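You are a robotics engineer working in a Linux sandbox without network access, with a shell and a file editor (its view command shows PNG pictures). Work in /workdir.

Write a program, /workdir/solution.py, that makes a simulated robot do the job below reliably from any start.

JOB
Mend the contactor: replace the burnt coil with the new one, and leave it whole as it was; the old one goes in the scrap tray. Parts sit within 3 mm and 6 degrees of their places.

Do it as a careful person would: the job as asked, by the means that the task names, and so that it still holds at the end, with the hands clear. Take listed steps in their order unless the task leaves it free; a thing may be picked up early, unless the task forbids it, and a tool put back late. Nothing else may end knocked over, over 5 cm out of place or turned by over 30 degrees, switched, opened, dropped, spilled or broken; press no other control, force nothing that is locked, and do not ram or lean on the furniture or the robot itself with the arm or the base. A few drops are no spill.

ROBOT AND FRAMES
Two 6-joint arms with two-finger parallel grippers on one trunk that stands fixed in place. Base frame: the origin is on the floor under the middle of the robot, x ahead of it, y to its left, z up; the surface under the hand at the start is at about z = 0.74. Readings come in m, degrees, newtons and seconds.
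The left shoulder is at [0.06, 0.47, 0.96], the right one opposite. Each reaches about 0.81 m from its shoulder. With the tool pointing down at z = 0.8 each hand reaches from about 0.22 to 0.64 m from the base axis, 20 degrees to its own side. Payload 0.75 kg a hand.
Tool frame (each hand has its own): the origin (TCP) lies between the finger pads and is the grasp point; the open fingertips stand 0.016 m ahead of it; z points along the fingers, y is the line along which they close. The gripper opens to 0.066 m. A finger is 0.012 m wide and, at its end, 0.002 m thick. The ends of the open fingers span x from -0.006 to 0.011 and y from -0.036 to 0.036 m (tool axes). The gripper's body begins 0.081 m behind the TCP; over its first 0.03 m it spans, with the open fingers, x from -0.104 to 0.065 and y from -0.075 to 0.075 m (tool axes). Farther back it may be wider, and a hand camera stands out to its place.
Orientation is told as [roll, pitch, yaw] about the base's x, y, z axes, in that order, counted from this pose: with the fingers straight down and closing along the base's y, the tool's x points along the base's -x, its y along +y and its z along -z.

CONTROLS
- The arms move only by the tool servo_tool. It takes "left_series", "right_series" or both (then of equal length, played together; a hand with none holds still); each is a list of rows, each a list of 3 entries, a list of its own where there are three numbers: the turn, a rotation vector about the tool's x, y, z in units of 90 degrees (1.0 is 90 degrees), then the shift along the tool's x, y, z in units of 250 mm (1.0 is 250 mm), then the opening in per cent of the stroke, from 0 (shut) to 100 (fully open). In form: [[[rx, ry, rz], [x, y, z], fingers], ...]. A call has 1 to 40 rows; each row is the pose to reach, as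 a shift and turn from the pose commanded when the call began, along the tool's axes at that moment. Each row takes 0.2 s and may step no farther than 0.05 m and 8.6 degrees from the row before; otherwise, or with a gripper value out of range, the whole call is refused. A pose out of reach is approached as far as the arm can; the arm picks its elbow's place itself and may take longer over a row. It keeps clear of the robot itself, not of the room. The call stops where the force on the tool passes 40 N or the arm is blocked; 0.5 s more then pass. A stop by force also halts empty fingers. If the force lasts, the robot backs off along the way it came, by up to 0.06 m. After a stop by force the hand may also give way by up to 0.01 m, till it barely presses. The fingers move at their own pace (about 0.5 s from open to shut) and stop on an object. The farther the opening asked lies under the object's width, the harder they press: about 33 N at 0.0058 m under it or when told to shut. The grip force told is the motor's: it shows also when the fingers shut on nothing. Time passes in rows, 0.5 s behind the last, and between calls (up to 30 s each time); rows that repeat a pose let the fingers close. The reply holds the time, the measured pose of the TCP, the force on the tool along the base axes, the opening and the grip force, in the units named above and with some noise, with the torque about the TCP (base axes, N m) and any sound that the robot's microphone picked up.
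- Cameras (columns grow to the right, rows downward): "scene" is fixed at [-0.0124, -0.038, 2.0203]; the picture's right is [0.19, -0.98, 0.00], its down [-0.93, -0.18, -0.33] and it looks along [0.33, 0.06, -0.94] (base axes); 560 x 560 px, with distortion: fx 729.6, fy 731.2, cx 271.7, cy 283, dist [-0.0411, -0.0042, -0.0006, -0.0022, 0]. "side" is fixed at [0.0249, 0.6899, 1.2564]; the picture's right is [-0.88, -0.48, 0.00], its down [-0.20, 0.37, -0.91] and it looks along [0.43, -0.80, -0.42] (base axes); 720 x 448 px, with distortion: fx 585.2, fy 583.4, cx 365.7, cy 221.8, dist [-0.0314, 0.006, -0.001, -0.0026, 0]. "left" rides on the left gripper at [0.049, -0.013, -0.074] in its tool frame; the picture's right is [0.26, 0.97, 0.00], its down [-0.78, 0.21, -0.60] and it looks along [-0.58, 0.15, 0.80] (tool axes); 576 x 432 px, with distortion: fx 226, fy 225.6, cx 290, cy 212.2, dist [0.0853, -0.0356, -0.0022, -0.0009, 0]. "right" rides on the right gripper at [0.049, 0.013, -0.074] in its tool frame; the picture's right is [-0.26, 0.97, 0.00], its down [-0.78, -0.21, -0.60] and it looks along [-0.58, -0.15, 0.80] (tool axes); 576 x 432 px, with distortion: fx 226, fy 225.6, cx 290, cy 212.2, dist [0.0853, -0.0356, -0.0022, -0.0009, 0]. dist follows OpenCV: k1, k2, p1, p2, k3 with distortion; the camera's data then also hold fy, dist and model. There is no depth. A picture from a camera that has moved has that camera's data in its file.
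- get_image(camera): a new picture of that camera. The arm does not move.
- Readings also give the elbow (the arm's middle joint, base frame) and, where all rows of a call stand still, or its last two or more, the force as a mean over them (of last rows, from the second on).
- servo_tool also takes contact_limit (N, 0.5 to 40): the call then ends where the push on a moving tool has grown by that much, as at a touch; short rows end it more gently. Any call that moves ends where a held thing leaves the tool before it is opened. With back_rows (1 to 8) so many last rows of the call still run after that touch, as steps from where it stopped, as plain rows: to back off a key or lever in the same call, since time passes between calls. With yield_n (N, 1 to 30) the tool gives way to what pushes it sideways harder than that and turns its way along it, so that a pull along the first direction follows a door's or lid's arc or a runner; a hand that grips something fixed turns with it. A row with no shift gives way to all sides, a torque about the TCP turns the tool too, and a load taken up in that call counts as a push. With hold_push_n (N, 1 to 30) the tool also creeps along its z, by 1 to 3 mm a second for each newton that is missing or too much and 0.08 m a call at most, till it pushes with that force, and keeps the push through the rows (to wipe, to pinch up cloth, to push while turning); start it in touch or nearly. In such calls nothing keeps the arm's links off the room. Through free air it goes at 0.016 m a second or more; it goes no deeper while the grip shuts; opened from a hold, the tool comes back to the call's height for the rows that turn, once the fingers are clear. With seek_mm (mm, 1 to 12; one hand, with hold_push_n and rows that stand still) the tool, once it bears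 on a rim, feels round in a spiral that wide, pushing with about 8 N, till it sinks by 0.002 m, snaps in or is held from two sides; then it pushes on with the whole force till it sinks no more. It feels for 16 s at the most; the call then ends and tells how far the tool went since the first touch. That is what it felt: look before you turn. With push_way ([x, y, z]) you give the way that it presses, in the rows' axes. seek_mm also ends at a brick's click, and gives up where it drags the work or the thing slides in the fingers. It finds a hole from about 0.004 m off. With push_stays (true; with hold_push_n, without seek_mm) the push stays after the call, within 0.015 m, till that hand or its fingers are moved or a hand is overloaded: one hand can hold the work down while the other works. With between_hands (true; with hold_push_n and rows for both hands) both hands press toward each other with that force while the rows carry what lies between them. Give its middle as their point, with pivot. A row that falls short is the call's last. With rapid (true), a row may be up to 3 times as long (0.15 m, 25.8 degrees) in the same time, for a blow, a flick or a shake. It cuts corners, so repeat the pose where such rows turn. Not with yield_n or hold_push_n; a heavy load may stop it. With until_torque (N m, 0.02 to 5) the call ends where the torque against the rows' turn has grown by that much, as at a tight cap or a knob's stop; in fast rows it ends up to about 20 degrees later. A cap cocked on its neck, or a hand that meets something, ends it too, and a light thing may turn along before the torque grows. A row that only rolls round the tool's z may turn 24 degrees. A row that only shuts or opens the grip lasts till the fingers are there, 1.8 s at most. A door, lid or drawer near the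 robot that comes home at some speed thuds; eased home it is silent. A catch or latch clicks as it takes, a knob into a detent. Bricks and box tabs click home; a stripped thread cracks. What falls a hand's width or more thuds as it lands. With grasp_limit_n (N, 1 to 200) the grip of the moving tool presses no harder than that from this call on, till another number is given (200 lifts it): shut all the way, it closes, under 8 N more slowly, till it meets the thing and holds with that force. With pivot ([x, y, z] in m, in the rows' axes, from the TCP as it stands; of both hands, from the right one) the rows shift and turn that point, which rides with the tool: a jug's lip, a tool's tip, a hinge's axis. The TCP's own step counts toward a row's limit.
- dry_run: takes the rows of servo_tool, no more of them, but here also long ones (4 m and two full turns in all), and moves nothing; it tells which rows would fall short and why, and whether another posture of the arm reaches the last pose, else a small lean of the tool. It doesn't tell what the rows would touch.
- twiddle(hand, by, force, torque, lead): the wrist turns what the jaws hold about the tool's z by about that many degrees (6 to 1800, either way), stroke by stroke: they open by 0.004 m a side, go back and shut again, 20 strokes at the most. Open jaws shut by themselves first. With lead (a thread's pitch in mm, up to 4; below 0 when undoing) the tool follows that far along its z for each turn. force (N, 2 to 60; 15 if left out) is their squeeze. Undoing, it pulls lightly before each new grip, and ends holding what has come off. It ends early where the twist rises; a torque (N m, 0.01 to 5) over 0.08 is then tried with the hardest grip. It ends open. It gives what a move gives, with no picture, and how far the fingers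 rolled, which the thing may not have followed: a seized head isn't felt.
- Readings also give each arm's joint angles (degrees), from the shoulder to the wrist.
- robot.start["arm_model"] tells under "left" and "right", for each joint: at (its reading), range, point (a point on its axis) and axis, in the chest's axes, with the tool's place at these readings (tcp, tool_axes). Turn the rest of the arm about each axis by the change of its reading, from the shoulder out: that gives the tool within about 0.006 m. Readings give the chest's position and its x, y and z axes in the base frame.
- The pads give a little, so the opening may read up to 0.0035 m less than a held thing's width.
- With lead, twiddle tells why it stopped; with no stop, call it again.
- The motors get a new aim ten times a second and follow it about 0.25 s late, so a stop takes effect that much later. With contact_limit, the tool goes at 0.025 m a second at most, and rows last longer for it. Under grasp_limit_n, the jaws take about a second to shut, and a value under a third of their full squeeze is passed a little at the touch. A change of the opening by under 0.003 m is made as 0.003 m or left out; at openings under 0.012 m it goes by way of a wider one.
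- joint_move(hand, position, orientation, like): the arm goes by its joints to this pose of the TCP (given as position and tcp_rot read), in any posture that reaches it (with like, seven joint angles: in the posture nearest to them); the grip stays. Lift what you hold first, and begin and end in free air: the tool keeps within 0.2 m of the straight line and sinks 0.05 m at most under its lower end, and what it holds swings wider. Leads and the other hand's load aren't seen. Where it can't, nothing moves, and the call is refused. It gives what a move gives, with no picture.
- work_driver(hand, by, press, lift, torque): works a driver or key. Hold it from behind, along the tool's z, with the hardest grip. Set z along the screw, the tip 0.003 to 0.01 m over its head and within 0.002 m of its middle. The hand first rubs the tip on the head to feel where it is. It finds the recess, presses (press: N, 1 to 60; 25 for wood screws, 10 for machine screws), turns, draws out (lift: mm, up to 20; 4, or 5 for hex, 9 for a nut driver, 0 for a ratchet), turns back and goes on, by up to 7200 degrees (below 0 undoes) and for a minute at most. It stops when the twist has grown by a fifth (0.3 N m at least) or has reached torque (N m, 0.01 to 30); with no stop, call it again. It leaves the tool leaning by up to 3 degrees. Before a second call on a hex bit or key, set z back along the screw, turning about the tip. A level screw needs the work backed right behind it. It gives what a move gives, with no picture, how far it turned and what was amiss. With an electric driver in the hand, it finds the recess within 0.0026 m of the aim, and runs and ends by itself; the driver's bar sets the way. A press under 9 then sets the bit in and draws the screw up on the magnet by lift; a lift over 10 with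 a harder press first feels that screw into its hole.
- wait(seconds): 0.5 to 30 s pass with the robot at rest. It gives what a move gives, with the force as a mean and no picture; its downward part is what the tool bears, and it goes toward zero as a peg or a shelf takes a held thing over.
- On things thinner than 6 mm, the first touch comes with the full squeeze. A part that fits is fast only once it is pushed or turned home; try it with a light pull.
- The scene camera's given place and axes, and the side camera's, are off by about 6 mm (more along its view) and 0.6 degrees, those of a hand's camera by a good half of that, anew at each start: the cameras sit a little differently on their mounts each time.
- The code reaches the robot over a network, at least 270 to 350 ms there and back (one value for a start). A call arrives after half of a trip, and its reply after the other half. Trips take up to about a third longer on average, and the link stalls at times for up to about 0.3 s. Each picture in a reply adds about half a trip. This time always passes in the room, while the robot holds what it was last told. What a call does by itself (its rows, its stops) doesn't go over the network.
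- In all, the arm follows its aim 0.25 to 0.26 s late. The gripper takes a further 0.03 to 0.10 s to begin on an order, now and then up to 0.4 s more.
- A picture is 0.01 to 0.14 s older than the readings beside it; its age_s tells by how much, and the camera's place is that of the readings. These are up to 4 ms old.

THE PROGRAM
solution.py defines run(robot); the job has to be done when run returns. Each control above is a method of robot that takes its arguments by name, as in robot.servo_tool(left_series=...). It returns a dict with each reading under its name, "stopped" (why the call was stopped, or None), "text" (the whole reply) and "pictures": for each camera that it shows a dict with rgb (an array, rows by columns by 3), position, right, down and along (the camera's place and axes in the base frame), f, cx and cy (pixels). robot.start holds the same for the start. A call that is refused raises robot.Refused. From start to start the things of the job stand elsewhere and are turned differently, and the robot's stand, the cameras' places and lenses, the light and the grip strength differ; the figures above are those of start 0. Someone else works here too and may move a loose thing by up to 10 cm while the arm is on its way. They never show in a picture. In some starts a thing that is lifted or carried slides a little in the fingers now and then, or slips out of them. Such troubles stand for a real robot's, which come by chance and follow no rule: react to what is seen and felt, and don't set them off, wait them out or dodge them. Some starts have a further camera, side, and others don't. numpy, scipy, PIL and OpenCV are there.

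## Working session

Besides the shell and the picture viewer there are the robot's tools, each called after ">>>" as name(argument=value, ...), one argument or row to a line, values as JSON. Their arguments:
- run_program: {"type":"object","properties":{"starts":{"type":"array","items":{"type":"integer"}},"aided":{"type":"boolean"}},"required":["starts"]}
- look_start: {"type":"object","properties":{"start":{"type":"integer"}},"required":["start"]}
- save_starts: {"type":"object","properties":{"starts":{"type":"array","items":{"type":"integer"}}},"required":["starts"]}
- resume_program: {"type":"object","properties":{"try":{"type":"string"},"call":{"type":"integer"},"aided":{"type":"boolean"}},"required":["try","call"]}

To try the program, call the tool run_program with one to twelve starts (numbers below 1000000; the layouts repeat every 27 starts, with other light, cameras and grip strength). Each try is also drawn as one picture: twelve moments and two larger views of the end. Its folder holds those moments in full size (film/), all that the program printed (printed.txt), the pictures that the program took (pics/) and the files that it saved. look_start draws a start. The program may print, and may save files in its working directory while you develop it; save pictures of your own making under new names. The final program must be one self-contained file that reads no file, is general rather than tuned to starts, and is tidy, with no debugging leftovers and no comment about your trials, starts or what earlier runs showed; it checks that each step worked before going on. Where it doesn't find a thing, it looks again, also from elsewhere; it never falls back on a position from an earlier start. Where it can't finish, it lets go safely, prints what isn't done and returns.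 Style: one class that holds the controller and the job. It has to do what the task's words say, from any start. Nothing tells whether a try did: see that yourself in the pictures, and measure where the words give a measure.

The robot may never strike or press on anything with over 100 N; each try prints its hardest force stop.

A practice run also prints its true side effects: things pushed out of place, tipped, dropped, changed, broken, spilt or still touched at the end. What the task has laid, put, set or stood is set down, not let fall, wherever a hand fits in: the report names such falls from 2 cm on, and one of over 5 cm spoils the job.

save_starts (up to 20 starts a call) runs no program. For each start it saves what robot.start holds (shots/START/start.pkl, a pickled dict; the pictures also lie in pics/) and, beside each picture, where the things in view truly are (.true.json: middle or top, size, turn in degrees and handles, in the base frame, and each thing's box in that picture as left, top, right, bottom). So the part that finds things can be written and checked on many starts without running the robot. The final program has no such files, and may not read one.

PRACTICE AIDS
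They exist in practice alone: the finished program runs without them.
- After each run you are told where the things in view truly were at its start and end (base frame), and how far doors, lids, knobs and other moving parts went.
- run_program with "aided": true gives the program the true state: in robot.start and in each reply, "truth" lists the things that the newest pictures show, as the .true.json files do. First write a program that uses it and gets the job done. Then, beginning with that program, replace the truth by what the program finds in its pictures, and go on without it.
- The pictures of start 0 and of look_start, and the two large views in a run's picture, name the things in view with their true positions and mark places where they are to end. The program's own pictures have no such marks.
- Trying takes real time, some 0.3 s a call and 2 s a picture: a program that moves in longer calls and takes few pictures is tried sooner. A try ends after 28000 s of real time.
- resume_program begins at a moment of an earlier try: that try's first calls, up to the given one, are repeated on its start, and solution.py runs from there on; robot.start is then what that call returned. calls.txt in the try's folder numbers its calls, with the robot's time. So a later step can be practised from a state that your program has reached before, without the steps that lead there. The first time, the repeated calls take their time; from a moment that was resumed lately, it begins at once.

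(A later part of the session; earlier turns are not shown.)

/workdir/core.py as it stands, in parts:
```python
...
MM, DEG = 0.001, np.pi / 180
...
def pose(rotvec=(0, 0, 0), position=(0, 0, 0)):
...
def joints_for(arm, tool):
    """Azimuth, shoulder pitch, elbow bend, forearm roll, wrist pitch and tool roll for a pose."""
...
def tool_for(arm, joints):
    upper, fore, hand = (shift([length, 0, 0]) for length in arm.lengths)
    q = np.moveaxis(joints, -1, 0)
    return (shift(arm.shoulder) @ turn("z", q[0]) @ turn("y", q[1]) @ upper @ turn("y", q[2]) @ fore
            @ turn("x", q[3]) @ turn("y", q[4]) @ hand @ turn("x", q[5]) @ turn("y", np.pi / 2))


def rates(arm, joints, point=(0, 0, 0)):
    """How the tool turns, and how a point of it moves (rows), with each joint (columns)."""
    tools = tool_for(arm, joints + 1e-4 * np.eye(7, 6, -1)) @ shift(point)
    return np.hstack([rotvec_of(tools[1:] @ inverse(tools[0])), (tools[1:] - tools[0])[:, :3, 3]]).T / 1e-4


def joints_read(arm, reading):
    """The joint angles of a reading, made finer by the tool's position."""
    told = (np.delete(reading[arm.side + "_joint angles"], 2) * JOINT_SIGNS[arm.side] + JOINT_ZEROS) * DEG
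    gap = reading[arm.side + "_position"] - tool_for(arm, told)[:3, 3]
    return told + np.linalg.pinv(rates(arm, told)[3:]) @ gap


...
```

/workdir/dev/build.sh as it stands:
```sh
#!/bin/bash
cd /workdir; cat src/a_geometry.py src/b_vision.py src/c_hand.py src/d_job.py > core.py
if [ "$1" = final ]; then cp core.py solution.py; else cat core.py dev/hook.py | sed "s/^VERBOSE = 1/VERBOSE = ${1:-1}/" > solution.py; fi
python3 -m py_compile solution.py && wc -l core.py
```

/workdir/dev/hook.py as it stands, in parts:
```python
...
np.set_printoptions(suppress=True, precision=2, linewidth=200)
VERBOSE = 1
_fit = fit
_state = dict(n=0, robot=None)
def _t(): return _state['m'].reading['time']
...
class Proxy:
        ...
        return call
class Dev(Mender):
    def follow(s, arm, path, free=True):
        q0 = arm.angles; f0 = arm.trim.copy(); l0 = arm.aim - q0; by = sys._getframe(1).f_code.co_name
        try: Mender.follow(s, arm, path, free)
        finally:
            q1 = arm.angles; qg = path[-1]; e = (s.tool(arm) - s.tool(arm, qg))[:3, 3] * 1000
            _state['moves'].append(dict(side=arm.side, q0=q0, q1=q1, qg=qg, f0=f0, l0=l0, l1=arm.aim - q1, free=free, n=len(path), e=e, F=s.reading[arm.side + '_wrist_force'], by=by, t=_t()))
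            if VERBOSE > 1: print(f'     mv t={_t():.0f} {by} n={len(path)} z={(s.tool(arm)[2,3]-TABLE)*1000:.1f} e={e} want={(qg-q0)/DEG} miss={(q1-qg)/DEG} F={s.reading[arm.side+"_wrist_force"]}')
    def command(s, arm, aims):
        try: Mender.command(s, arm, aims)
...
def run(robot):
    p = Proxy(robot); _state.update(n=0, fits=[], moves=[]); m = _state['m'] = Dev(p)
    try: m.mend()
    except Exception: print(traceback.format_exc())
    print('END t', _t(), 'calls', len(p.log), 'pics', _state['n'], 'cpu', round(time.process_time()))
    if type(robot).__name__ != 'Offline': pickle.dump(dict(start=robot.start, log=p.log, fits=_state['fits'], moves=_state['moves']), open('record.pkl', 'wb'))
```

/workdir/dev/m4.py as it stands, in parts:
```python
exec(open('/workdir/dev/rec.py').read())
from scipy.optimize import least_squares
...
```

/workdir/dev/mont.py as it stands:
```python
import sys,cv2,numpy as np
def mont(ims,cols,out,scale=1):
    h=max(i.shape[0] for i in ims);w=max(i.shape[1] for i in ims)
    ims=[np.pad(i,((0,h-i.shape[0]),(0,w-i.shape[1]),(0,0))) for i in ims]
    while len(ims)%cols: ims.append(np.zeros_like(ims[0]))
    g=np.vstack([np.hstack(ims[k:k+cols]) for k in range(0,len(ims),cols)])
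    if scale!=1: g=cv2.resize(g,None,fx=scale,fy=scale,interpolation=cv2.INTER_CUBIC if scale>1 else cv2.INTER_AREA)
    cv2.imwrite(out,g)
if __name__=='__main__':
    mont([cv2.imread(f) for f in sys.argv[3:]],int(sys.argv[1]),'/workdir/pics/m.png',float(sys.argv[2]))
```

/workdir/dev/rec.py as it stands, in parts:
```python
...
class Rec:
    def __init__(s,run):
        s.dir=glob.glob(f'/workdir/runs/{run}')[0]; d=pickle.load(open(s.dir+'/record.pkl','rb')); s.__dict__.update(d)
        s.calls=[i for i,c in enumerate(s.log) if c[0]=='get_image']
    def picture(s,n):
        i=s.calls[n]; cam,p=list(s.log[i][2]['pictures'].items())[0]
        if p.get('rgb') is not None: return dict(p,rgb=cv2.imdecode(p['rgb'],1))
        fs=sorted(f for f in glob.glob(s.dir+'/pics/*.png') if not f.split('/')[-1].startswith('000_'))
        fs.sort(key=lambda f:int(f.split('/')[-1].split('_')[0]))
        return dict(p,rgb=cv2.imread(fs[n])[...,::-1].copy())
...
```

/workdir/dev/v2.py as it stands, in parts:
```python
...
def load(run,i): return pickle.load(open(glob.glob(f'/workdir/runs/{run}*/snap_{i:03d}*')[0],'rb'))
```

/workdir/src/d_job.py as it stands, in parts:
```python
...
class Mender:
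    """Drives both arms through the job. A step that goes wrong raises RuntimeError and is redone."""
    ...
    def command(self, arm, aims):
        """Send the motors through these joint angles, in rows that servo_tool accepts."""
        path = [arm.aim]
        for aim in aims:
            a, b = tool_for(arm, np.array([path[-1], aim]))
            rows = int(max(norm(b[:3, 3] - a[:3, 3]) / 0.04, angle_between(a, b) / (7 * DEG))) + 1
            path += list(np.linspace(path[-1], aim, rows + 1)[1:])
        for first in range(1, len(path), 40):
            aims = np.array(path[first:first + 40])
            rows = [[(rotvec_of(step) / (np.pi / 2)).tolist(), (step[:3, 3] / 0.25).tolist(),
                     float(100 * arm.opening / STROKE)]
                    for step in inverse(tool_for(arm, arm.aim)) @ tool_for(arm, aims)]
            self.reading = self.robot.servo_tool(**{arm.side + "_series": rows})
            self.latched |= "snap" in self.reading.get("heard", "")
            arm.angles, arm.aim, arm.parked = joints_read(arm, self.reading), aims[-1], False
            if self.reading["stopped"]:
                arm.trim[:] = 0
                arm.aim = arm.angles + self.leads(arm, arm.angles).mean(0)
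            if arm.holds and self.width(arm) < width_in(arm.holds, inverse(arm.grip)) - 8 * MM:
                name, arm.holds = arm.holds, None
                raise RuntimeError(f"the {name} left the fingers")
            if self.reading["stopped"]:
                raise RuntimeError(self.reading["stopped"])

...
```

```bash
cd /workdir && cat > dev/m5.py <<'E'
exec(open('/workdir/dev/rec.py').read())
r=Rec(sys.argv[1]);side=sys.argv[2]
for m in r.moves:
    if m['side']==side and (m['by']=='travel' or len(sys.argv)>3) : print(f"t={m['t']:.0f} {m['by']} n={m['n']} q={m['q1']/DEG} lead={m['l1']/DEG} miss={(m['q1']-m['qg'])/DEG}".replace('  ',' '))
E
python3 dev/m5.py 012_start3 left | cut -c1-200; python3 - <<'E'
exec(open('/workdir/dev/rec.py').read())
r=Rec('012_start3')
import collections,re
c=collections.Counter()
for i,(n,kw,o) in enumerate(r.log):
    if n=='servo_tool':
        t=o['text'].split('\n')[0]; c[re.sub(r'[-\d.]+','#',t)[:200]]+=1
print(c)
for i in (30,31,32,33,34,35,36,37,38,39,40,41,42): print(i,r.log[i][0],r.log[i][2]['text'][:150].replace('\n',' | '))
E
```

```text
t=5 travel n=18 q=[ 0.24 -93.57 109.79 -0.37 73.76  0.4 ] lead=[-0.11 -1.16 0.2  0.38 -0.51 -0.23] miss=[ 0.24 -0.27 -0.04 -0.37 0.29 0.4 ]
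t=21 travel n=25 q=[-53.51 -44.02 62.16 -6.6  63.81 38.2 ] lead=[-0.17 0.02 0.18 -0.1 -0.46 0.07] miss=[-0.07 -0.05 -0.02 -0.1  0.01 -0.08]
t=38 travel n=16 q=[-42.73 -55.75 107.3 -12.3  31.37 57.3 ] lead=[-0.15 0.17 0.16 0.24 -0.3 -0.29] miss=[ 0.2  0.02 -0.02 -0.39 0.1  0.31]
t=55 travel n=14 q=[-55.95 -42.53 62.2  -8.51 58.02 37.9 ] lead=[ 0.07 -0.21 -0.53 -0.34 0.19 0.07] miss=[-0.39 0.13 -0.13 0.55 -0.02 -0.53]
t=73 travel n=13 q=[-62.68 -50.15 98.3 -10.69 28.72 36.3 ] lead=[-0.02 0.01 0.57 -0.41 -0.82 0.23] miss=[-0.18 -0.13 -0.5  0.39 0.33 -0.07]
t=87 travel n=9 q=[-56.05 -42.81 63.53 -7.78 56.67 37. ] lead=[ 0.21 0.84 -0.27 -0.26 -0.91 0.62] miss=[ 0.  -0.34 0.09 0.04 0.18 -0.43]
t=102 travel n=17 q=[-31.17 -49.28 97.53 -20.59 35.04 74.7 ] lead=[-0.  1.28 -0.02 -0.25 -1.62 0.65] miss=[ 0.21 -0.3  0.39 -0.01 0.3 -0.23]
t=121 travel n=26 q=[ -2.96 -98.72 114.8  -0.27 68.7  -0.9 ] lead=[-0.22 -0.31 1.29 0.84 -2.03 -0.87] miss=[ 0.41 0.08 -1.08 -1.49 0.69 2.13]
t=255 travel n=23 q=[-29.86 -57.52 102.93 -25.49 33.45 80.1 ] lead=[ 0.03 1.68 0.09 -0.89 -1.68 1.45] miss=[-0.45 -0.27 0.65 0.58 -0.14 -0.87]
t=271 travel n=17 q=[-56.07 -40.88 69.33 -10.59 44.45 40.9 ] lead=[-0.15 0.81 -0.39 -0.18 -1.01 0.2 ] miss=[ 0.05 0.5 -0.09 -0.11 -0.15 0.5 ]
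t=430 travel n=27 q=[ -2.49 -96.78 112.94 -0.79 71.8  -1.5 ] lead=[ 0.28 -0.84 1.63 0.53 -2.  -0.14] miss=[-0.  -0.2 -0.91 -0.73 0.71 0.44]
t=932 travel n=26 q=[-62.41 -58.39 101.88 -9.5  32.28 33.7 ] lead=[-0.08 1.41 0.73 -0.24 -1.98 0.44] miss=[-0.21 -0.71 0.42 0.2  0.09 -0.03]
t=946 travel n=3 q=[-62.56 -59.46 102.07 -7.59 33.26 31.3 ] lead=[ 0.25 0.59 1.05 -0.77 -3.03 1.09] miss=[ 0.12 -1.15 -0.09 0.44 1.58 -0.65]
t=961 travel n=3 q=[-62.86 -59.29 102.03 -7.69 32.95 31.4 ] lead=[ 0.39 0.47 1.12 -1.15 -3.31 1.45] miss=[-0.08 -1.03 -0.12 0.06 1.41 -0.14]
t=977 travel n=3 q=[-62.79 -59.57 102.38 -7.59 32.57 31.4 ] lead=[ 0.31 0.63 1.07 -1.23 -3.26 1.49] miss=[ 0.04 -1.19 -0.01 0.05 1.36 -0.1 ]
t=993 travel n=3 q=[-62.64 -58.93 102.38 -8.01 32.96 31.8 ] lead=[ 0.25 0.87 0.93 -0.92 -3.44 1.31] miss=[ 0.09 -0.6  0.13 -0.07 1.54 0.1 ]
t=1008 travel n=3 q=[-62.62 -59.09 102.85 -8.4  32.66 32.2 ] lead=[ 0.09 2.17 0.5 -0.6 -3.31 0.89] miss=[ 0.2 -0.73 0.5 -0.81 1.41 0.78]
t=1024 travel n=3 q=[-62.67 -59.18 102.1  -8.19 32.88 32.4 ] lead=[ 0.05 2.24 1.06 -0.89 -3.58 0.97] miss=[ 0.15 -0.79 -0.28 -0.43 1.68 0.7 ]
t=1039 travel n=3 q=[-62.96 -58.8 101.95 -7.69 33.16 31.9 ] lead=[ 0.38 1.91 1.23 -1.26 -3.66 1.42] miss=[-0.24 -0.46 -0.33 0.3  1.76 -0.06]
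t=1060 travel n=27 q=[ -2.31 -97.45 112.67 -1.  72.6  -0.9 ] lead=[ 0.02 0.  2.78 0.49 -3.73 -0.38] miss=[ 0.22 0.12 -1.75 -0.99 2.41 1.09]
Counter({'time: #': 716})
30 servo_tool time: 62.0 | left_position: [0.3477, -0.0062, 0.825] | left_tcp_rot: [1.4, -14.4, -90.0] | left_wrist_force: [-3.3, 5.3, 3.4] | left_moment: [-0.2, -0.03, 0.0
31 servo_tool time: 63.0 | left_position: [0.3466, -0.005, 0.8168] | left_tcp_rot: [1.0, -13.8, -89.9] | left_wrist_force: [-8.8, 12.2, 3.8] | left_moment: [0.31, 0.29, -0.
32 servo_tool time: 64.1 | left_position: [0.3471, -0.0052, 0.8137] | left_tcp_rot: [1.0, -13.8, -89.9] | left_wrist_force: [-7.2, 9.6, 4.3] | left_moment: [0.31, 0.25, -0.
33 servo_tool time: 65.2 | left_position: [0.3472, -0.0054, 0.8137] | left_tcp_rot: [1.1, -13.9, -89.9] | left_wrist_force: [-6.1, 10.1, 2.8] | left_moment: [0.36, 0.22, -0
34 servo_tool time: 66.2 | left_position: [0.3474, -0.0055, 0.8137] | left_tcp_rot: [1.1, -13.9, -89.9] | left_wrist_force: [-6.2, 9.0, 3.4] | left_moment: [0.31, 0.26, -0.
35 servo_tool time: 67.3 | left_position: [0.3485, -0.007, 0.8141] | left_tcp_rot: [1.3, -14.2, -89.7] | left_wrist_force: [-2.4, 5.7, 3.8] | left_moment: [0.33, 0.21, -0.0
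36 servo_tool time: 69.2 | left_position: [0.3486, -0.007, 0.8139] | left_tcp_rot: [1.3, -14.2, -89.7] | left_wrist_force: [-4.0, 5.9, 4.0] | left_mean force: [-3.54, 5.52,
37 servo_tool time: 72.6 | left_position: [0.2474, 0.0684, 0.7777] | left_tcp_rot: [1.7, -14.4, -90.4] | left_wrist_force: [1.5, -2.5, 6.2] | left_moment: [0.36, 0.16, -0.1
38 get_image taken
39 servo_tool time: 74.3 | left_position: [0.2471, 0.0719, 0.7705] | left_tcp_rot: [1.6, -14.2, -89.4] | left_wrist_force: [0.0, -0.2, 5.1] | left_moment: [0.02, 0.05, 0.03
40 servo_tool time: 75.3 | left_position: [0.2469, 0.0724, 0.7692] | left_tcp_rot: [1.5, -14.0, -89.3] | left_wrist_force: [-1.4, 2.4, 4.1] | left_moment: [-0.04, 0.01, 0.0
41 servo_tool time: 76.4 | left_position: [0.2469, 0.0726, 0.769] | left_tcp_rot: [1.5, -14.0, -89.3] | left_wrist_force: [0.2, -0.4, 3.6] | left_moment: [-0.01, -0.02, 0.0
42 servo_tool time: 77.4 | left_position: [0.2469, 0.0728, 0.7688] | left_tcp_rot: [1.5, -13.9, -89.3] | left_wrist_force: [-1.2, 0.4, 4.4] | left_moment: [0.01, 0.02, -0.0
```

```bash
cd /workdir && cat > dev/m6.py <<'E'
exec(open('/workdir/dev/rec.py').read())
def series(run,side):
    r=Rec(run);R=SimpleNamespace(start=r.start);m=Mender(R);arm=m.arms[side=='right'];T=tool_for(arm,arm.aim);out=[]
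    for i,(n,kw,o) in enumerate(r.log):
        if side+'_series' in kw:
            x=kw[side+'_series'][-1];T=T@pose(np.array(x[0])*np.pi/2,np.array(x[1])*.25);q=joints_read(arm,o)
            if o['stopped']:T=tool_for(arm,q)
            J=rates(arm,q);tau=J.T@np.r_[o[side+'_moment'],o[side+'_wrist_force']]
            out.append((i,o['time'],len(kw[side+'_series']),x[2],q,joints_for(arm,T)-q,tau,J,o))
    return out,arm
if __name__=='__main__':
    S,arm=series(sys.argv[1],sys.argv[2])
    L=np.array([s[5] for s in S])/DEG;Tq=np.array([s[6] for s in S]);F=np.array([s[7][5] for s in S]);K=[]
    for j in range(6):
        k=np.array([s[2]<=2 for s in S[1:]]);dl,dt=np.diff(L[:,j])[k],np.diff(Tq[:,j])[k];c=dl@dt/(dl@dl);K.append(c);print(j,'Nm/deg',round(c,3),'res deg',(dl-dt/c).std().round(2))
    for s,l,t in list(zip(S,L,Tq))[:int(sys.argv[3])]:
        d=l-t/K;print(s[0],s[1],s[2],round(s[3]),'z',s[8][sys.argv[2]+'_position'][2],'lead',l,'off',d,'dxyz',(s[7][3:]@d*DEG*1000).round(1))
E
python3 dev/m6.py 012_start3 left 75 | cut -c1-200
```

```text
0 Nm/deg -1.304 res deg 0.43
1 Nm/deg -1.968 res deg 0.7
2 Nm/deg -5.029 res deg 0.48
3 Nm/deg -0.113 res deg 1.45
4 Nm/deg -1.166 res deg 1.18
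5 Nm/deg 0.012 res deg 6.76
0 4.7 18 100 z 0.9815 lead [-0.11 -1.16  0.2   0.38 -0.51 -0.23] off [-0.29 -1.15 -0.6  -0.22 -2.39  0.81] dxyz [10.9 -2.   8.4]
3 21.2 25 100 z 0.8823 lead [-0.17  0.02  0.18 -0.1  -0.46  0.07] off [-0.32 -1.64 -0.33 -1.19 -0.82 -0.1 ] dxyz [-1.2 -9.3 17.9]
5 25.2 4 100 z 0.8488 lead [-0.25  0.24 -0.07  0.22 -0.21 -0.37] off [-0.1  -1.3  -0.55 -0.92 -0.64  1.78] dxyz [ 1.5 -8.4 15.8]
7 27.9 1 100 z 0.8432 lead [-0.13  0.17 -0.15 -0.38 -0.23  0.32] off [ 0.33 -1.04 -0.44  0.16 -0.18  0.29] dxyz [ 5.9 -2.3 12.3]
8 29.1 1 100 z 0.836 lead [-0.13 -0.01 -0.14 -0.37 -0.06  0.22] off [0.05 0.   0.33 0.92 1.54 0.22] dxyz [-1.7  7.6 -2.9]
9 30.1 1 100 z 0.833 lead [-0.13  0.09 -0.14  0.03 -0.05 -0.08] off [ 0.03 -1.19 -0.32  0.95  0.33 -0.92] dxyz [ 4.3 -1.  12.4]
10 31.2 1 100 z 0.8254 lead [-0.14  0.08 -0.19  0.14 -0.34 -0.39] off [-0.11 -1.03 -0.24 -0.8   0.41  1.13] dxyz [-1.4 -3.9 11. ]
11 32.2 1 100 z 0.8193 lead [-0.12 -0.   -0.2   0.05 -0.19 -0.39] off [-0.19 -0.9  -0.24 -1.03  0.43  1.54] dxyz [-2.8 -4.5  9.7]
12 34.3 2 0 z 0.8189 lead [-0.1  -0.04 -0.21  0.12 -0.22 -0.39] off [ -0.02  -1.79  -0.41  -0.78   0.44 -16.93] dxyz [ 0.9 -5.8 19. ]
13 38.4 16 0 z 0.7809 lead [-0.15  0.17  0.16  0.24 -0.3  -0.29] off [-0.04 -0.98 -0.26  0.46 -0.6  -7.25] dxyz [ 5.7 -4.1  7.7]
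15 40.3 1 0 z 0.7757 lead [-0.05  0.02  0.09 -0.2   0.06  0.38] off [ 0.35 -1.28 -0.36  0.43 -0.26 -3.75] dxyz [ 7.9 -2.9  9.9]
16 41.4 1 0 z 0.7753 lead [-0.06 -0.02  0.03 -0.11  0.15  0.14] off [ 0.24 -1.25 -0.35  0.78 -0.05 -5.96] dxyz [ 6.9 -2.4  9.5]
17 42.5 1 0 z 0.7695 lead [-0.05  0.12  0.04 -0.02 -0.4   0.04] off [-0.53 -0.7  -0.05 -0.55  0.02 -6.99] dxyz [-1.2 -5.   5. ]
18 43.5 1 0 z 0.7683 lead [-0.09  0.54  0.01 -0.05 -0.72  0.33] off [ 0.22 -1.2   0.07  2.44  0.41 -3.83] dxyz [4.6 2.9 7.1]
19 44.6 1 0 z 0.7681 lead [-0.08  1.09  0.02 -0.28 -1.14  0.6 ] off [ 0.01 -1.51  0.12  0.13  0.71 -4.57] dxyz [ 1.1 -1.3  9.4]
20 45.6 1 0 z 0.7682 lead [-0.16 -0.81 -0.17  0.17 -0.08 -0.27] off [ 0.24 -1.46 -0.54  1.24 -0.47 -6.89] dxyz [10.3 -4.1 11.6]
21 47.1 2 100 z 0.7683 lead [-0.13 -0.79 -0.18  0.15 -0.06 -0.27] off [ 0.15 -0.82 -0.46  0.01 -0.49  1.76] dxyz [ 6.8 -4.4  7.4]
22 48.7 4 100 z 0.8054 lead [-0.04 -1.83 -0.65  0.1   0.43 -0.42] off [ 0.05 -0.07 -0.17  1.17  0.55  2.68] dxyz [1.1 2.2 0.6]
23 50.0 2 100 z 0.806 lead [-0.05 -1.79 -0.56  0.09  0.35 -0.32] off [-0.37 -0.07 -0.14 -0.16  0.37  2.42] dxyz [-2.2 -2.1  0.9]
25 55.2 14 100 z 0.8722 lead [ 0.07 -0.21 -0.53 -0.34  0.19  0.07] off [0.03 0.56 0.55 1.73 3.09 0.66] dxyz [ -4.3  14.5 -11.5]
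27 58.6 4 100 z 0.8342 lead [-0.26 -0.21  0.13  0.06 -0.36  0.12] off [ 0.33 -1.06 -0.02  2.33 -0.16 -2.55] dxyz [9.6 3.1 9.7]
29 60.9 1 100 z 0.8295 lead [-0.04 -0.11  0.05 -0.36  0.17 -0.08] off [-0.05 -1.71 -0.39 -2.24 -0.09  1.64] dxyz [-1.7 -9.2 19.7]
30 62.0 1 100 z 0.825 lead [-0.06 -0.09 -0.08  0.1   0.2  -0.4 ] off [-0.07 -0.71  0.07 -0.57  0.96  2.6 ] dxyz [-3.1  0.2  6. ]
31 63.0 1 100 z 0.8168 lead [-0.04 -0.35 -0.03  0.11 -0.65 -0.4 ] off [-0.62 -0.12  0.8  -0.29  2.11 -1.59] dxyz [-12.7   5.6  -4.6]
32 64.1 1 100 z 0.8137 lead [-0.06 -0.23 -0.01  0.1  -0.65 -0.4 ] off [-0.62 -0.35  0.59 -0.55  1.56 -1.59] dxyz [-11.    2.2  -0.7]
33 65.2 1 100 z 0.8137 lead [-0.05 -0.26  0.04  0.11 -0.61 -0.4 ] off [-0.11  0.04  0.72  1.8   1.63 -3.06] dxyz [-2.9 10.2 -6.1]
34 66.2 1 100 z 0.8137 lead [-0.06 -0.27  0.06  0.11 -0.78 -0.4 ] off [-0.35 -0.22  0.65 -0.1   1.28  3.42] dxyz [-7.6  4.1 -2.3]
35 67.3 1 100 z 0.8141 lead [-0.06 -0.28  0.08  0.11 -0.44 -0.3 ] off [ 0.3  -0.71  0.32  1.71  0.75  0.87] dxyz [4.5 6.4 4. ]
36 69.2 2 0 z 0.8139 lead [-0.07 -0.33  0.13  0.13 -0.47 -0.3 ] off [-0.24 -0.84  0.38 -0.17  0.72  0.86] dxyz [-3.9  0.5  5.7]
37 72.6 13 0 z 0.7777 lead [-0.02  0.01  0.57 -0.41 -0.82  0.23] off [-0.   -1.45  0.1  -0.38 -1.19 -6.12] dxyz [ 3.7 -7.1 11.8]
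39 74.3 1 0 z 0.7705 lead [ 0.25  0.18  0.28 -0.46 -0.33  0.23] off [ 0.24 -0.96  0.03 -1.46 -0.5   3.59] dxyz [ 2.2 -4.6  7.9]
40 75.3 1 0 z 0.7692 lead [ 0.24  0.27  0.28 -0.44 -0.31  0.81] off [ 0.19 -0.39  0.31 -1.06 -0.03  4.32] dxyz [-0.4  0.4  2. ]
41 76.4 1 0 z 0.769 lead [ 0.25  0.91  0.26 -0.81 -1.17  1.12] off [ 0.26  0.06  0.05 -1.21 -1.4   1.55] dxyz [ 2.8 -3.6  0.6]
42 77.4 1 0 z 0.7688 lead [ 0.24  1.44  0.25 -1.   -1.74  1.33] off [-0.08  0.55  0.12 -1.98 -1.71  0.09] dxyz [-0.9 -4.3 -3.1]
43 78.5 1 0 z 0.7695 lead [ 0.05 -0.74 -0.01 -0.67 -1.79  0.67] off [ 0.1   1.45  0.58 -0.22 -1.38  5.93] dxyz [ -1.    4.4 -12.4]
44 79.9 2 64 z 0.7716 lead [ 0.09 -0.48  0.05 -1.16 -1.87  1.57] off [ 0.53  1.19  0.33  0.25 -1.7   2.69] dxyz [ 4.5  2.9 -9.3]
45 81.6 4 64 z 0.8205 lead [ 0.15 -0.74  0.19 -0.85 -1.52  1.28] off [ 0.5   0.99  0.55  0.3  -1.62  5.56] dxyz [ 4.2  2.8 -9. ]
46 83.0 2 100 z 0.8216 lead [ 0.16 -0.59  0.18 -0.35 -1.71  0.98] off [ 0.05  1.28  0.64  1.09 -1.61 -3.55] dxyz [  1.8   3.4 -11.8]
48 87.1 9 100 z 0.868 lead [ 0.21  0.84 -0.27 -0.26 -0.91  0.62] off [-0.7   1.74  0.9   0.04  2.16 -2.79] dxyz [-14.3   8.6 -23.4]
50 90.3 5 100 z 0.8289 lead [-0.14  0.96  0.69 -0.28 -1.96  0.49] off [-0.03 -0.62  0.15 -0.63 -2.55 -0.66] dxyz [ 4.2 -8.4  7.4]
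52 92.4 1 100 z 0.8264 lead [-0.14  1.06  0.49 -0.18 -1.57  0.69] off [ 0.4  -0.61 -0.08  1.09 -2.23 -5.37] dxyz [11.5 -3.6  7.7]
53 93.5 1 100 z 0.8208 lead [-0.14  1.08  0.33 -0.08 -1.22  0.67] off [-0.21 -0.44 -0.16 -0.84 -1.67 -2.75] dxyz [ 1.2 -8.4  6.8]
54 94.5 1 100 z 0.813 lead [-0.1   0.87  0.37 -0.09 -1.4   0.42] off [ 0.08  0.19  0.53  0.93 -0.33  0.36] dxyz [ 1.4  4.  -4.9]
55 95.5 1 100 z 0.8072 lead [-0.03  0.82  0.35 -0.1  -1.41  0.52] off [-0.04  0.31  0.71 -0.1  -0.08  2.6 ] dxyz [-3.1  3.6 -6.8]
56 97.2 2 0 z 0.806 lead [-0.08  0.69  0.36 -0.19 -1.3   0.62] off [-0.06 -0.37  0.36  0.05 -0.52 -0.08] dxyz [ 0.1 -0.7  2. ]
57 101.5 17 0 z 0.7743 lead [-0.    1.28 -0.02 -0.25 -1.62  0.65] off [ 0.32  0.46 -0.18  0.63 -1.46 -4.48] dxyz [ 6.5  1.9 -2.6]
59 103.1 1 0 z 0.7686 lead [ 0.08  1.42 -0.2  -1.02 -1.53  1.74] off [ 0.15  0.85 -0.31 -0.72 -1.3  -2.94] dxyz [ 4.2 -1.1 -4.4]
60 104.2 1 0 z 0.7657 lead [ 0.13  1.38 -0.19 -0.91 -1.56  1.19] off [ 0.17  0.64 -0.31 -0.52 -1.32 -5.67] dxyz [ 5.1 -1.  -2.9]
61 105.2 1 0 z 0.7619 lead [ 0.12  1.45 -0.25 -0.89 -1.66  1.12] off [-0.15  0.53 -0.17 -0.03 -0.77 -6.53] dxyz [ 1.4 -1.3 -3. ]
62 106.3 1 0 z 0.7609 lead [ 0.17  1.82 -0.27 -0.94 -1.41  1.66] off [ 0.19  0.08 -0.4  -0.62 -0.71 -2.49] dxyz [ 5.3 -1.8  1.5]
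63 107.3 1 0 z 0.7608 lead [ 0.28  2.23 -0.25 -1.09 -1.41  2.06] off [ 0.26  0.03 -0.22 -0.79 -0.36  1.64] dxyz [ 3.4 -0.8  1.1]
64 108.4 1 0 z 0.7608 lead [-0.04  0.13 -0.15 -0.28 -1.14  0.89] off [ 0.41 -0.28 -0.94 -2.29 -2.59 -2.1 ] dxyz [16.8 -7.   7.7]
65 109.8 2 46 z 0.7608 lead [ 0.01  0.15 -0.18 -0.37 -1.07  0.89] off [ 0.59  0.05 -0.72 -1.6  -2.14  2.07] dxyz [13.9 -3.   3.9]
66 111.4 4 46 z 0.8032 lead [ 0.18 -0.7  -0.01 -1.13 -1.62  1.8 ] off [ 0.55  1.32  0.51  2.39 -1.58  4.31] dxyz [  3.   10.4 -13. ]
67 112.9 2 100 z 0.8047 lead [ 0.18 -0.57  0.04 -0.63 -1.66  1.1 ] off [ 0.86  0.5  -0.22 -0.66 -2.67  7.78] dxyz [12.7  1.7 -1.4]
69 120.8 27 100 z 0.9801 lead [-0.22 -0.31  1.29  0.84 -2.03 -0.87] off [-0.33 -0.31  0.55 -1.04 -4.49 -0.18] dxyz [12.5 -5.5 -0.1]
164 254.6 25 100 z 0.8157 lead [ 0.03  1.68  0.09 -0.89 -1.68  1.45] off [ 0.23  0.45 -0.32 -1.73 -1.88 -5.43] dxyz [ 7.7 -3.3 -0. ]
166 257.1 4 100 z 0.7784 lead [ 0.04  1.63 -0.67 -1.51 -1.4   1.9 ] off [-0.16  1.44 -0.02  1.92  0.4  -5.92] dxyz [ -5.4   4.6 -11.8]
167 258.3 1 100 z 0.7788 lead [ 0.06  1.46 -0.42 -1.01 -1.66  1.37] off [-0.29  1.35  0.09 -0.02 -0.16  2.35] dxyz [ -5.    0.7 -10.5]
169 260.2 1 100 z 0.7737 lead [ 0.29  1.37 -0.36 -1.29 -1.31  1.78] off [-0.28  1.27  0.17  0.82  0.05 -4.21] dxyz [ -5.9   2.4 -10.8]
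170 261.2 1 100 z 0.7716 lead [ 0.22  1.55 -0.37 -1.   -1.27  1.37] off [-0.07  0.78 -0.26 -0.47 -0.69 -4.62] dxyz [ 1.4 -1.  -4.3]
171 262.3 1 100 z 0.7654 lead [ 0.16  1.64 -0.36 -0.67 -1.31  1.06] off [-0.2   0.56 -0.61 -2.07 -1.16 -4.7 ] dxyz [ 5.1 -5.9 -0.3]
172 263.3 1 100 z 0.761 lead [ 0.13  1.43 -0.29 -1.31 -1.26  1.87] off [ 0.22  1.29  0.22  1.11 -0.3   3.2 ] dxyz [ -3.1   6.1 -11. ]
173 264.4 1 100 z 0.7609 lead [ 0.12  1.41 -0.27 -1.48 -1.    2.11] off [ 0.06  0.89 -0.19 -0.36 -0.67 -6.06] dxyz [ 1.1  0.6 -5.6]
174 265.5 1 100 z 0.7608 lead [ 0.15  1.4  -0.29 -1.66 -0.89  2.24] off [ 0.11  0.96 -0.13  0.53 -0.67 -9.17] dxyz [ 0.9  2.5 -6.7]
175 267.1 2 0 z 0.7609 lead [ 0.13  1.44 -0.34 -1.56 -1.02  2.24] off [ 0.47  0.7  -0.29  0.52 -0.91 -5.7 ] dxyz [ 5.1  3.6 -4.1]
176 271.4 17 0 z 0.8282 lead [-0.15  0.81 -0.39 -0.18 -1.01  0.2 ] off [-0.35  1.97  0.81  1.98  1.78 -0.01] dxyz [ -8.3  13.4 -26.3]
178 273.9 1 0 z 0.8196 lead [-0.12  0.74 -0.14 -0.73 -1.79  0.98] off [-0.4   1.59  0.88  2.44  1.04 -4.79] dxyz [ -6.4  11.8 -22.6]
179 275.0 1 0 z 0.8196 lead [-0.07 -1.82  0.09 -0.52 -1.67  0.83] off [ 0.26  0.92  0.57  1.15 -1.41  4.94] dxyz [  4.3   4.2 -11.2]
181 277.2 1 0 z 0.8215 lead [ 0.27 -1.72  0.18 -0.77 -1.35  1.07] off [ 0.22  0.66  0.5   1.58 -1.81 -3.51] dxyz [ 6.4  3.  -8.3]
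182 278.3 1 0 z 0.8219 lead [ 0.07 -1.7   0.28 -0.03 -1.56  0.33] off [ 0.26  0.99  0.91  2.24 -1.26  3.91] dxyz [  4.8   8.2 -14.7]
183 279.5 1 0 z 0.8235 lead [ 0.09 -1.67  0.44 -0.54 -1.52  1.01] off [ 0.43 -0.74 -0.19 -0.44 -3.72 -4.88] dxyz [13.3 -9.7 12. ]
184 280.6 1 0 z 0.8161 lead [ 0.07  0.58  0.43 -0.47 -1.42  0.65] off [0.09 0.25 0.96 0.25 0.3  3.8 ] dxyz [-3.1  6.8 -8.2]
185 281.7 1 0 z 0.8171 lead [ 0.11 -1.9   0.61 -1.03 -1.64  1.29] off [ 0.15  0.66  1.34  3.22 -1.   -4.77] dxyz [  4.   11.3 -14.6]
187 283.8 1 0 z 0.8191 lead [ 0.11 -1.91  0.91 -0.93 -1.82  1.29] off [ 0.77 -0.68  0.51  1.3  -3.52 -6.67] dxyz [16.4 -1.4  6.3]
```

```bash
cd /workdir && python3 - <<'E'
exec(open('/workdir/dev/rec.py').read())
import collections,re
for run in ('012_start3','012_start5','012_start1','012_start2'):
    r=Rec(run);c=collections.Counter()
    for i,(n,kw,o) in enumerate(r.log):
        if n=='servo_tool':
            for l in o['text'].split('\n'): c[re.sub(r'[-\d.]+','#',l)[:160]]+=1
    print({k:v for k,v in c.items() if v<200})
r=Rec('012_start3');print(r.log[41][2]['text'])
E
grep -n -i "dry" runs/*/calls.txt | head; grep -l dry_run dev/*.py
```

```text
{'left_mean force: [#, #, #]': 38, 'right_mean force: [#, #, #]': 38, 'heard: pop': 1, "left hand out of reach, approached as far as the arm can: row # (row #: the arm would meet the robot's body; short by # m and # degrees)": 4}
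{"right joints allow a turn about the tool's z of: [#, #]": 21, 'left_mean force: [#, #, #]': 31, 'right_mean force: [#, #, #]': 31, 'heard: pop': 1, 'stopped in row # (left hand): the held thing left the tool; the commanded pose is now the measured one': 1, 'heard: snap': 1}
{"right joints allow a turn about the tool's z of: [#, #]": 48, 'left_mean force: [#, #, #]': 32, 'right_mean force: [#, #, #]': 32, 'heard: pop': 1, 'heard: snap': 1}
{"right joints allow a turn about the tool's z of: [#, #]": 27, 'left_mean force: [#, #, #]': 29, 'right_mean force: [#, #, #]': 29, 'heard: pop': 1, 'heard: snap': 1}
time: 76.4
left_position: [0.2469, 0.0726, 0.769]
left_tcp_rot: [1.5, -14.0, -89.3]
left_wrist_force: [0.2, -0.4, 3.6]
left_moment: [-0.01, -0.02, 0.01]
left_grip_width: 0.0314
left_gripper_force: 33.7
left_joint angles: [62.6, 29.5, 0.0, 110.2, 10.5, 27.5, -35.4]
left_elbow: [0.1521, 0.2929, 1.192]
left hand out of reach, approached as far as the arm can: row 1 (row 1: the arm would meet the robot's body; short by 0.004 m and 0.0 degrees)
right_position: [0.3286, -0.4702, 0.9812]
right_tcp_rot: [0.3, -0.7, 0.0]
right_wrist_force: [0.7, 0.7, 0.0]
right_moment: [0.03, 0.0, 0.03]
right_grip_width: 0.0659
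right_gripper_force: 0.0
right_joint angles: [-0.2, -15.3, 0.0, 121.6, 0.3, 73.0, -0.4]
right_elbow: [0.0381, -0.47, 1.2649]
left joints allow a turn about the tool's z of: [0.0, -140.0]
chest position: [-0.0, -0.0001, 0.9598]
chest axes: [[1.0, 0.0, 0.0], [0.0, 1.0, 0.0], [0.0, 0.0, 1.0]]
runs/003_start4/calls.txt:26:26 39.3 s dry_run
```

View /workdir/runs/012_start3/film.png

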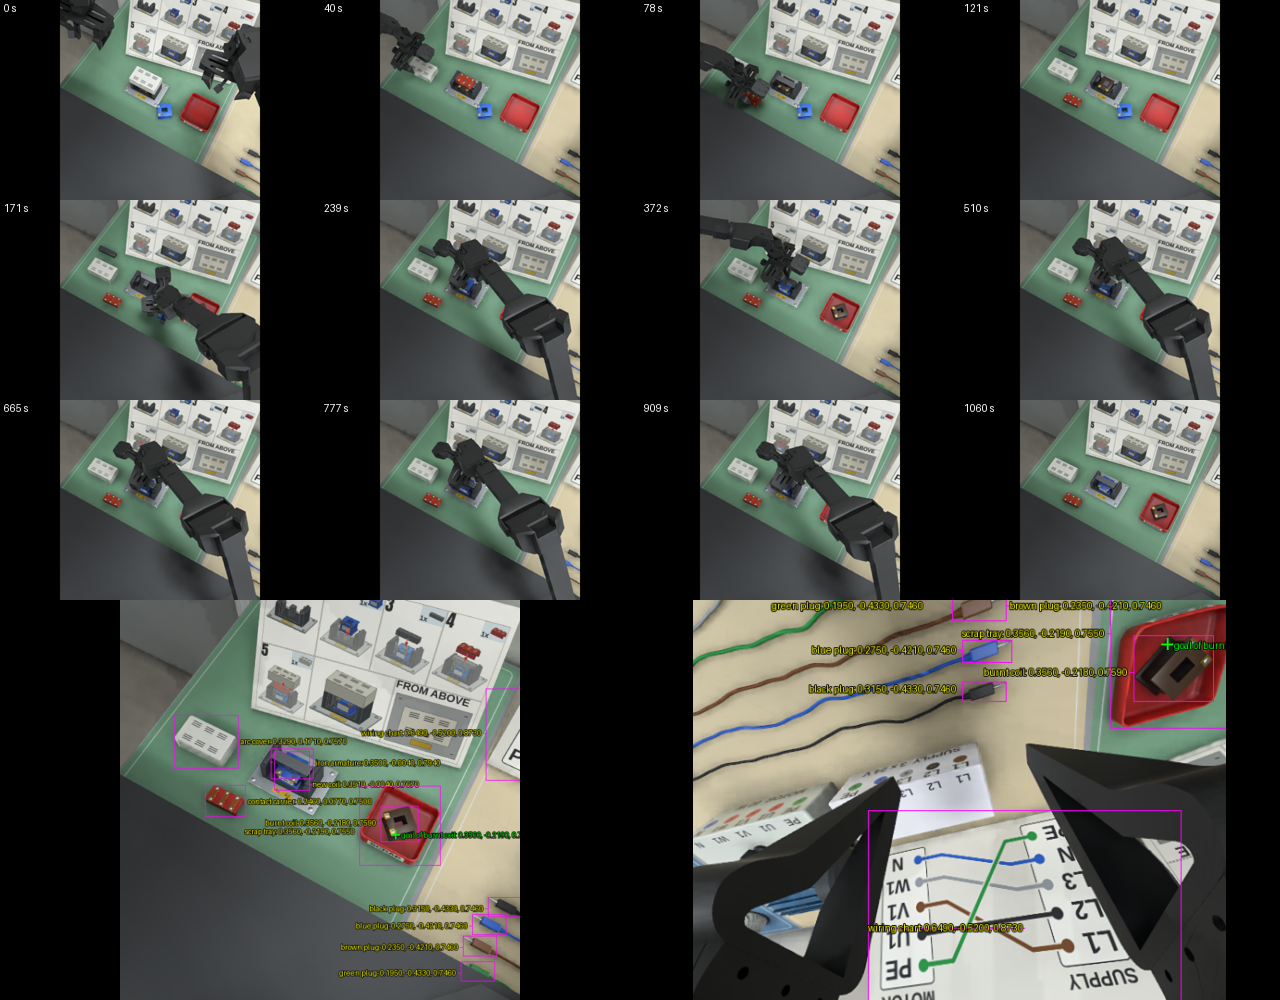

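```bash
cd /workdir && cat dev/sh.py; grep "fit p\(36\|37\|51\|59\|61\|76\|87\|126\) " runs/012_start3/printed.txt | cut -c1-150; python3 dev/sh.py 012_start3 37:0 51:1 59:0 61:0 76:1 126:1
```

```text
# usage: sh.py run pic:idx ...
exec(open('/workdir/dev/rec.py').read())
R=Rec(sys.argv[1]);ims=[]
for a in sys.argv[2:]:
    n,k=(list(map(int,a.split(':')))+[0])[:2]; f=R.fits_of(n)[k]; v=R.view(f)
    g=fit(v,f['guesses'],f['fixed'],f['twists'],f['tries'])
    im=crop(v,g.poses,f['fixed']); cv2.putText(im,f'{a} {g.score:.2f}',(5,20),0,.6,(255,255,255),2); ims.append(im)
mont(ims,3 if len(ims)!=4 else 2,'/workdir/pics/m.png')
   fit p36 ['armature'] s=0.80 n=154 u=0.3 d=[ 0.1  -0.27 -0.16] r=[-0.08 -0.08  0.07]
   fit p36 ['base', 'new coil'] s=0.81 n=661 u=0.7 d=[ 0.32 -0.56  0.56] r=[-0.06 -0.07  0.03]
   fit p37 ['armature'] s=0.80 n=154 u=0.1 d=[-0.04  0.23 -0.01] r=[0.06 0.04 0.02]
   fit p37 ['base', 'new coil'] s=0.80 n=685 u=1.0 d=[-0.53  0.76 -1.25] r=[0.27 0.1  0.02]
   fit p51 ['base', 'new coil'] s=0.88 n=747 u=0.5 d=[ 0.27 -0.74 -0.47] r=[-0.37 -0.13  0.12]
   fit p51 ['armature'] s=0.79 n=212 u=1.2 d=[ 0.37  0.1  -0.63] r=[-0.94 -1.   -0.5 ]
   fit p59 ['armature'] s=0.61 n=165 u=1.7 d=[ 0.19 -1.68  2.32] r=[-1.93 -0.06  0.39]
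   fit p59 ['base', 'new coil'] s=0.88 n=725 u=0.3 d=[-0.11  0.04 -0.45] r=[-0.   -0.16  0.14]
   fit p61 ['armature'] s=0.64 n=164 u=2.2 d=[-0.42  0.84 -1.59] r=[ 3.78  0.01 -0.81]
   fit p61 ['base', 'new coil'] s=0.90 n=726 u=0.5 d=[-0.28 -0.17  0.13] r=[-0.    0.11  0.18]
   fit p76 ['base', 'new coil'] s=0.88 n=846 u=0.2 d=[-0.12  0.07 -0.23] r=[ 0.01 -0.02  0.04]
   fit p76 ['armature'] s=0.81 n=175 u=1.2 d=[-0.53  0.52  0.8 ] r=[ 0.38 -0.4   0.75]
   fit p87 ['base', 'new coil'] s=0.87 n=824 u=0.3 d=[-0.02  0.38 -0.04] r=[ 0.16 -0.08  0.12]
   fit p87 ['armature'] s=0.80 n=247 u=1.5 d=[-0.4   0.03  1.38] r=[ 1.4  -0.81 -0.15]
   fit p126 ['base', 'new coil'] s=0.87 n=784 u=0.8 d=[-0.41 -0.07 -1.41] r=[-0.01  0.03  0.  ]
   fit p126 ['armature'] s=0.77 n=193 u=1.7 d=[ 0.19 -0.06  2.28] r=[1.1  0.52 0.17]
```

View /workdir/pics/m.png

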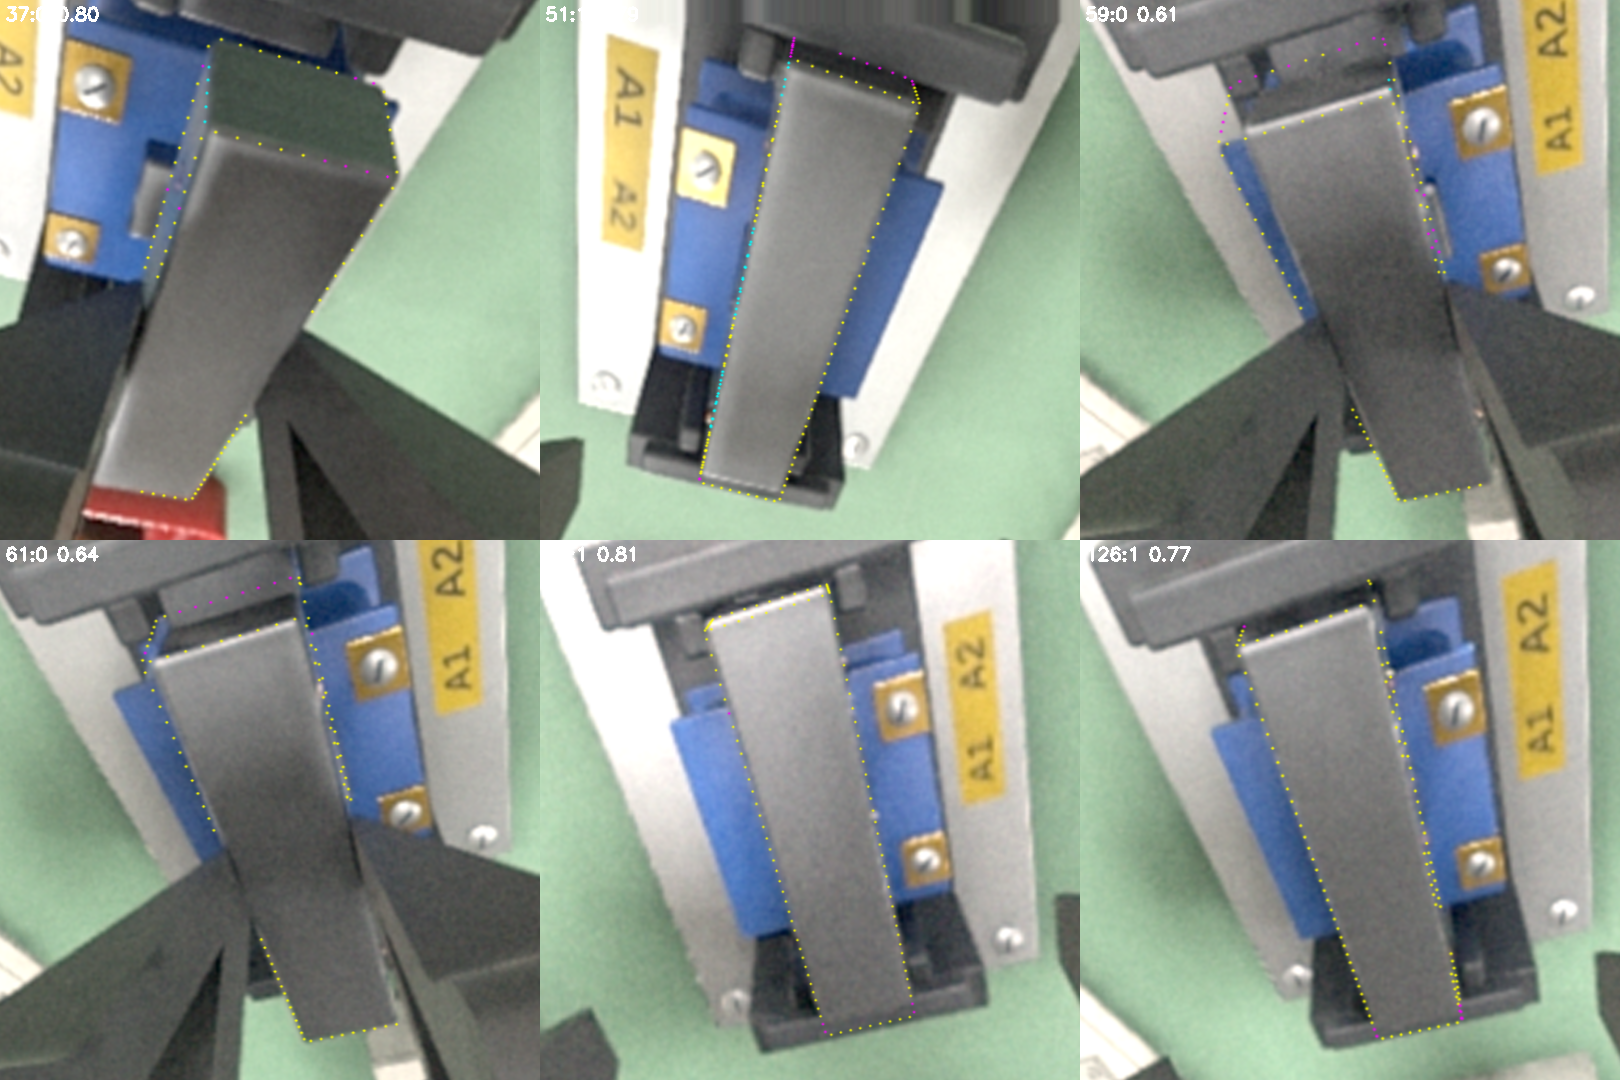

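```bash
cd /workdir && python3 - <<'E'
p='dev/hook.py'; s=open(p).read()
s=s.replace('''class Dev(Mender):
''','''import zlib, base64
def snap(m, what, *a):
    _state['states'][len(m.robot.log)] = (what, a and a[0], zlib.compress(pickle.dumps(dict(arms=[vars(x) for x in m.arms], args=a, rest={k: v for k, v in vars(m).items() if k not in ('robot', 'arms', 'reading')}))))
class Dev(Mender):
    def bring(s, *a): snap(s, 'bring', *a); return Mender.bring(s, *a)
    def insert(s, arm, *a): snap(s, 'insert', arm.holds, arm.side, *a); return Mender.insert(s, arm, *a)
    def recover(s, *a): snap(s, 'recover'); return Mender.recover(s, *a)
''')
s=s.replace("_state.update(n=0, fits=[], moves=[])","_state.update(n=0, fits=[], moves=[], states={})")
s=s.replace("moves=_state['moves'])","moves=_state['moves'], states=_state['states'])")
s+='''
def resumed(robot, blob):
    p = Proxy(robot); _state.update(n=0, fits=[], moves=[], states={}); d = pickle.loads(zlib.decompress(base64.b64decode(blob)))
    m = _state['m'] = Dev.__new__(Dev); vars(m).update(d['rest']); m.robot, m.reading = p, robot.start
    m.arms = [SimpleNamespace(**x) for x in d['arms']]
    return m, d['args']
def finish(m):
    print('END t', _t(), 'calls', len(m.robot.log), 'pics', _state['n'], 'cpu', round(time.process_time()))
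    pickle.dump(dict(start=m.robot.start, log=m.robot.log, fits=_state['fits'], moves=_state['moves'], states=_state['states']), open('record.pkl', 'wb'))
'''
open(p,'w').write(s)
E
cat > dev/replay.py <<'E'
# replays a recorded run offline with the present code, to get state snapshots
exec(open('/workdir/dev/rec.py').read())
exec(open('/workdir/dev/hook.py').read().replace('VERBOSE = 1','VERBOSE = 0'))
r=Rec(sys.argv[1])
class Offline:
    Refused=KeyError;start=r.start;i=0;n=0
    def get_image(s,camera):
        s.i+=1;s.n+=1;return dict(pictures={camera:r.picture(s.n-1)})
    def servo_tool(s,**kw):
        s.i+=1;assert s.i<=int(sys.argv[2]);return r.log[s.i-1][2]
import io,contextlib
with contextlib.redirect_stdout(io.StringIO()): run(Offline())
d=pickle.load(open(r.dir+'/record.pkl','rb'));d['states']=_state['states'];pickle.dump(d,open(r.dir+'/record.pkl','wb'))
print({k:v[:2] for k,v in d['states'].items()})
E
cat > dev/resume.py <<'E'
# usage: resume.py RUN CALL test.py [verbose]; without CALL lists the snapshots
import sys,pickle,base64,subprocess
d=pickle.load(open(f'/workdir/runs/{sys.argv[1]}/record.pkl','rb'))['states']
if len(sys.argv)<3: print({k:v[:2] for k,v in d.items()});sys.exit()
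subprocess.run(['/workdir/dev/build.sh',(sys.argv+['1'])[4]])
open('/workdir/solution.py','a').write(f'\nBLOB={base64.b64encode(d[int(sys.argv[2])][2])!r}\n'+open(sys.argv[3]).read())
E
dev/build.sh 2; (python3 dev/replay.py 012_start3 300 & python3 dev/replay.py 012_start5 999; wait); sed -n 174,180p runs/012_start3/calls.txt; sed -n 24,28p runs/003_start4/calls.txt; grep -n -i -A6 "dry" runs/003_start4/printed.txt | head -20
```

```text
1129 core.py
{3: ('bring', 'cover'), 25: ('bring', 'carrier'), 48: ('bring', 'armature'), 69: ('bring', 'burnt coil'), 94: ('bring', 'new coil'), 107: ('insert', 'new coil'), 163: ('bring', 'armature'), 176: ('insert', 'armature')}
{3: ('bring', 'cover'), 28: ('bring', 'carrier'), 48: ('bring', 'armature'), 69: ('bring', 'burnt coil'), 117: ('bring', 'new coil'), 132: ('insert', 'new coil'), 161: ('bring', 'armature'), 171: ('insert', 'armature'), 302: ('bring', 'carrier'), 316: ('insert', 'carrier'), 317: ('recover', ()), 331: ('insert', 'carrier'), 389: ('bring', 'cover'), 401: ('insert', 'cover')}
174 264.4 s servo_tool
175 265.5 s servo_tool
176 267.1 s servo_tool
177 271.4 s servo_tool
178 271.8 s get_image
179 273.9 s servo_tool
180 275.0 s servo_tool
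24 38.5 s servo_tool
25 38.9 s get_image
26 39.3 s dry_run
```

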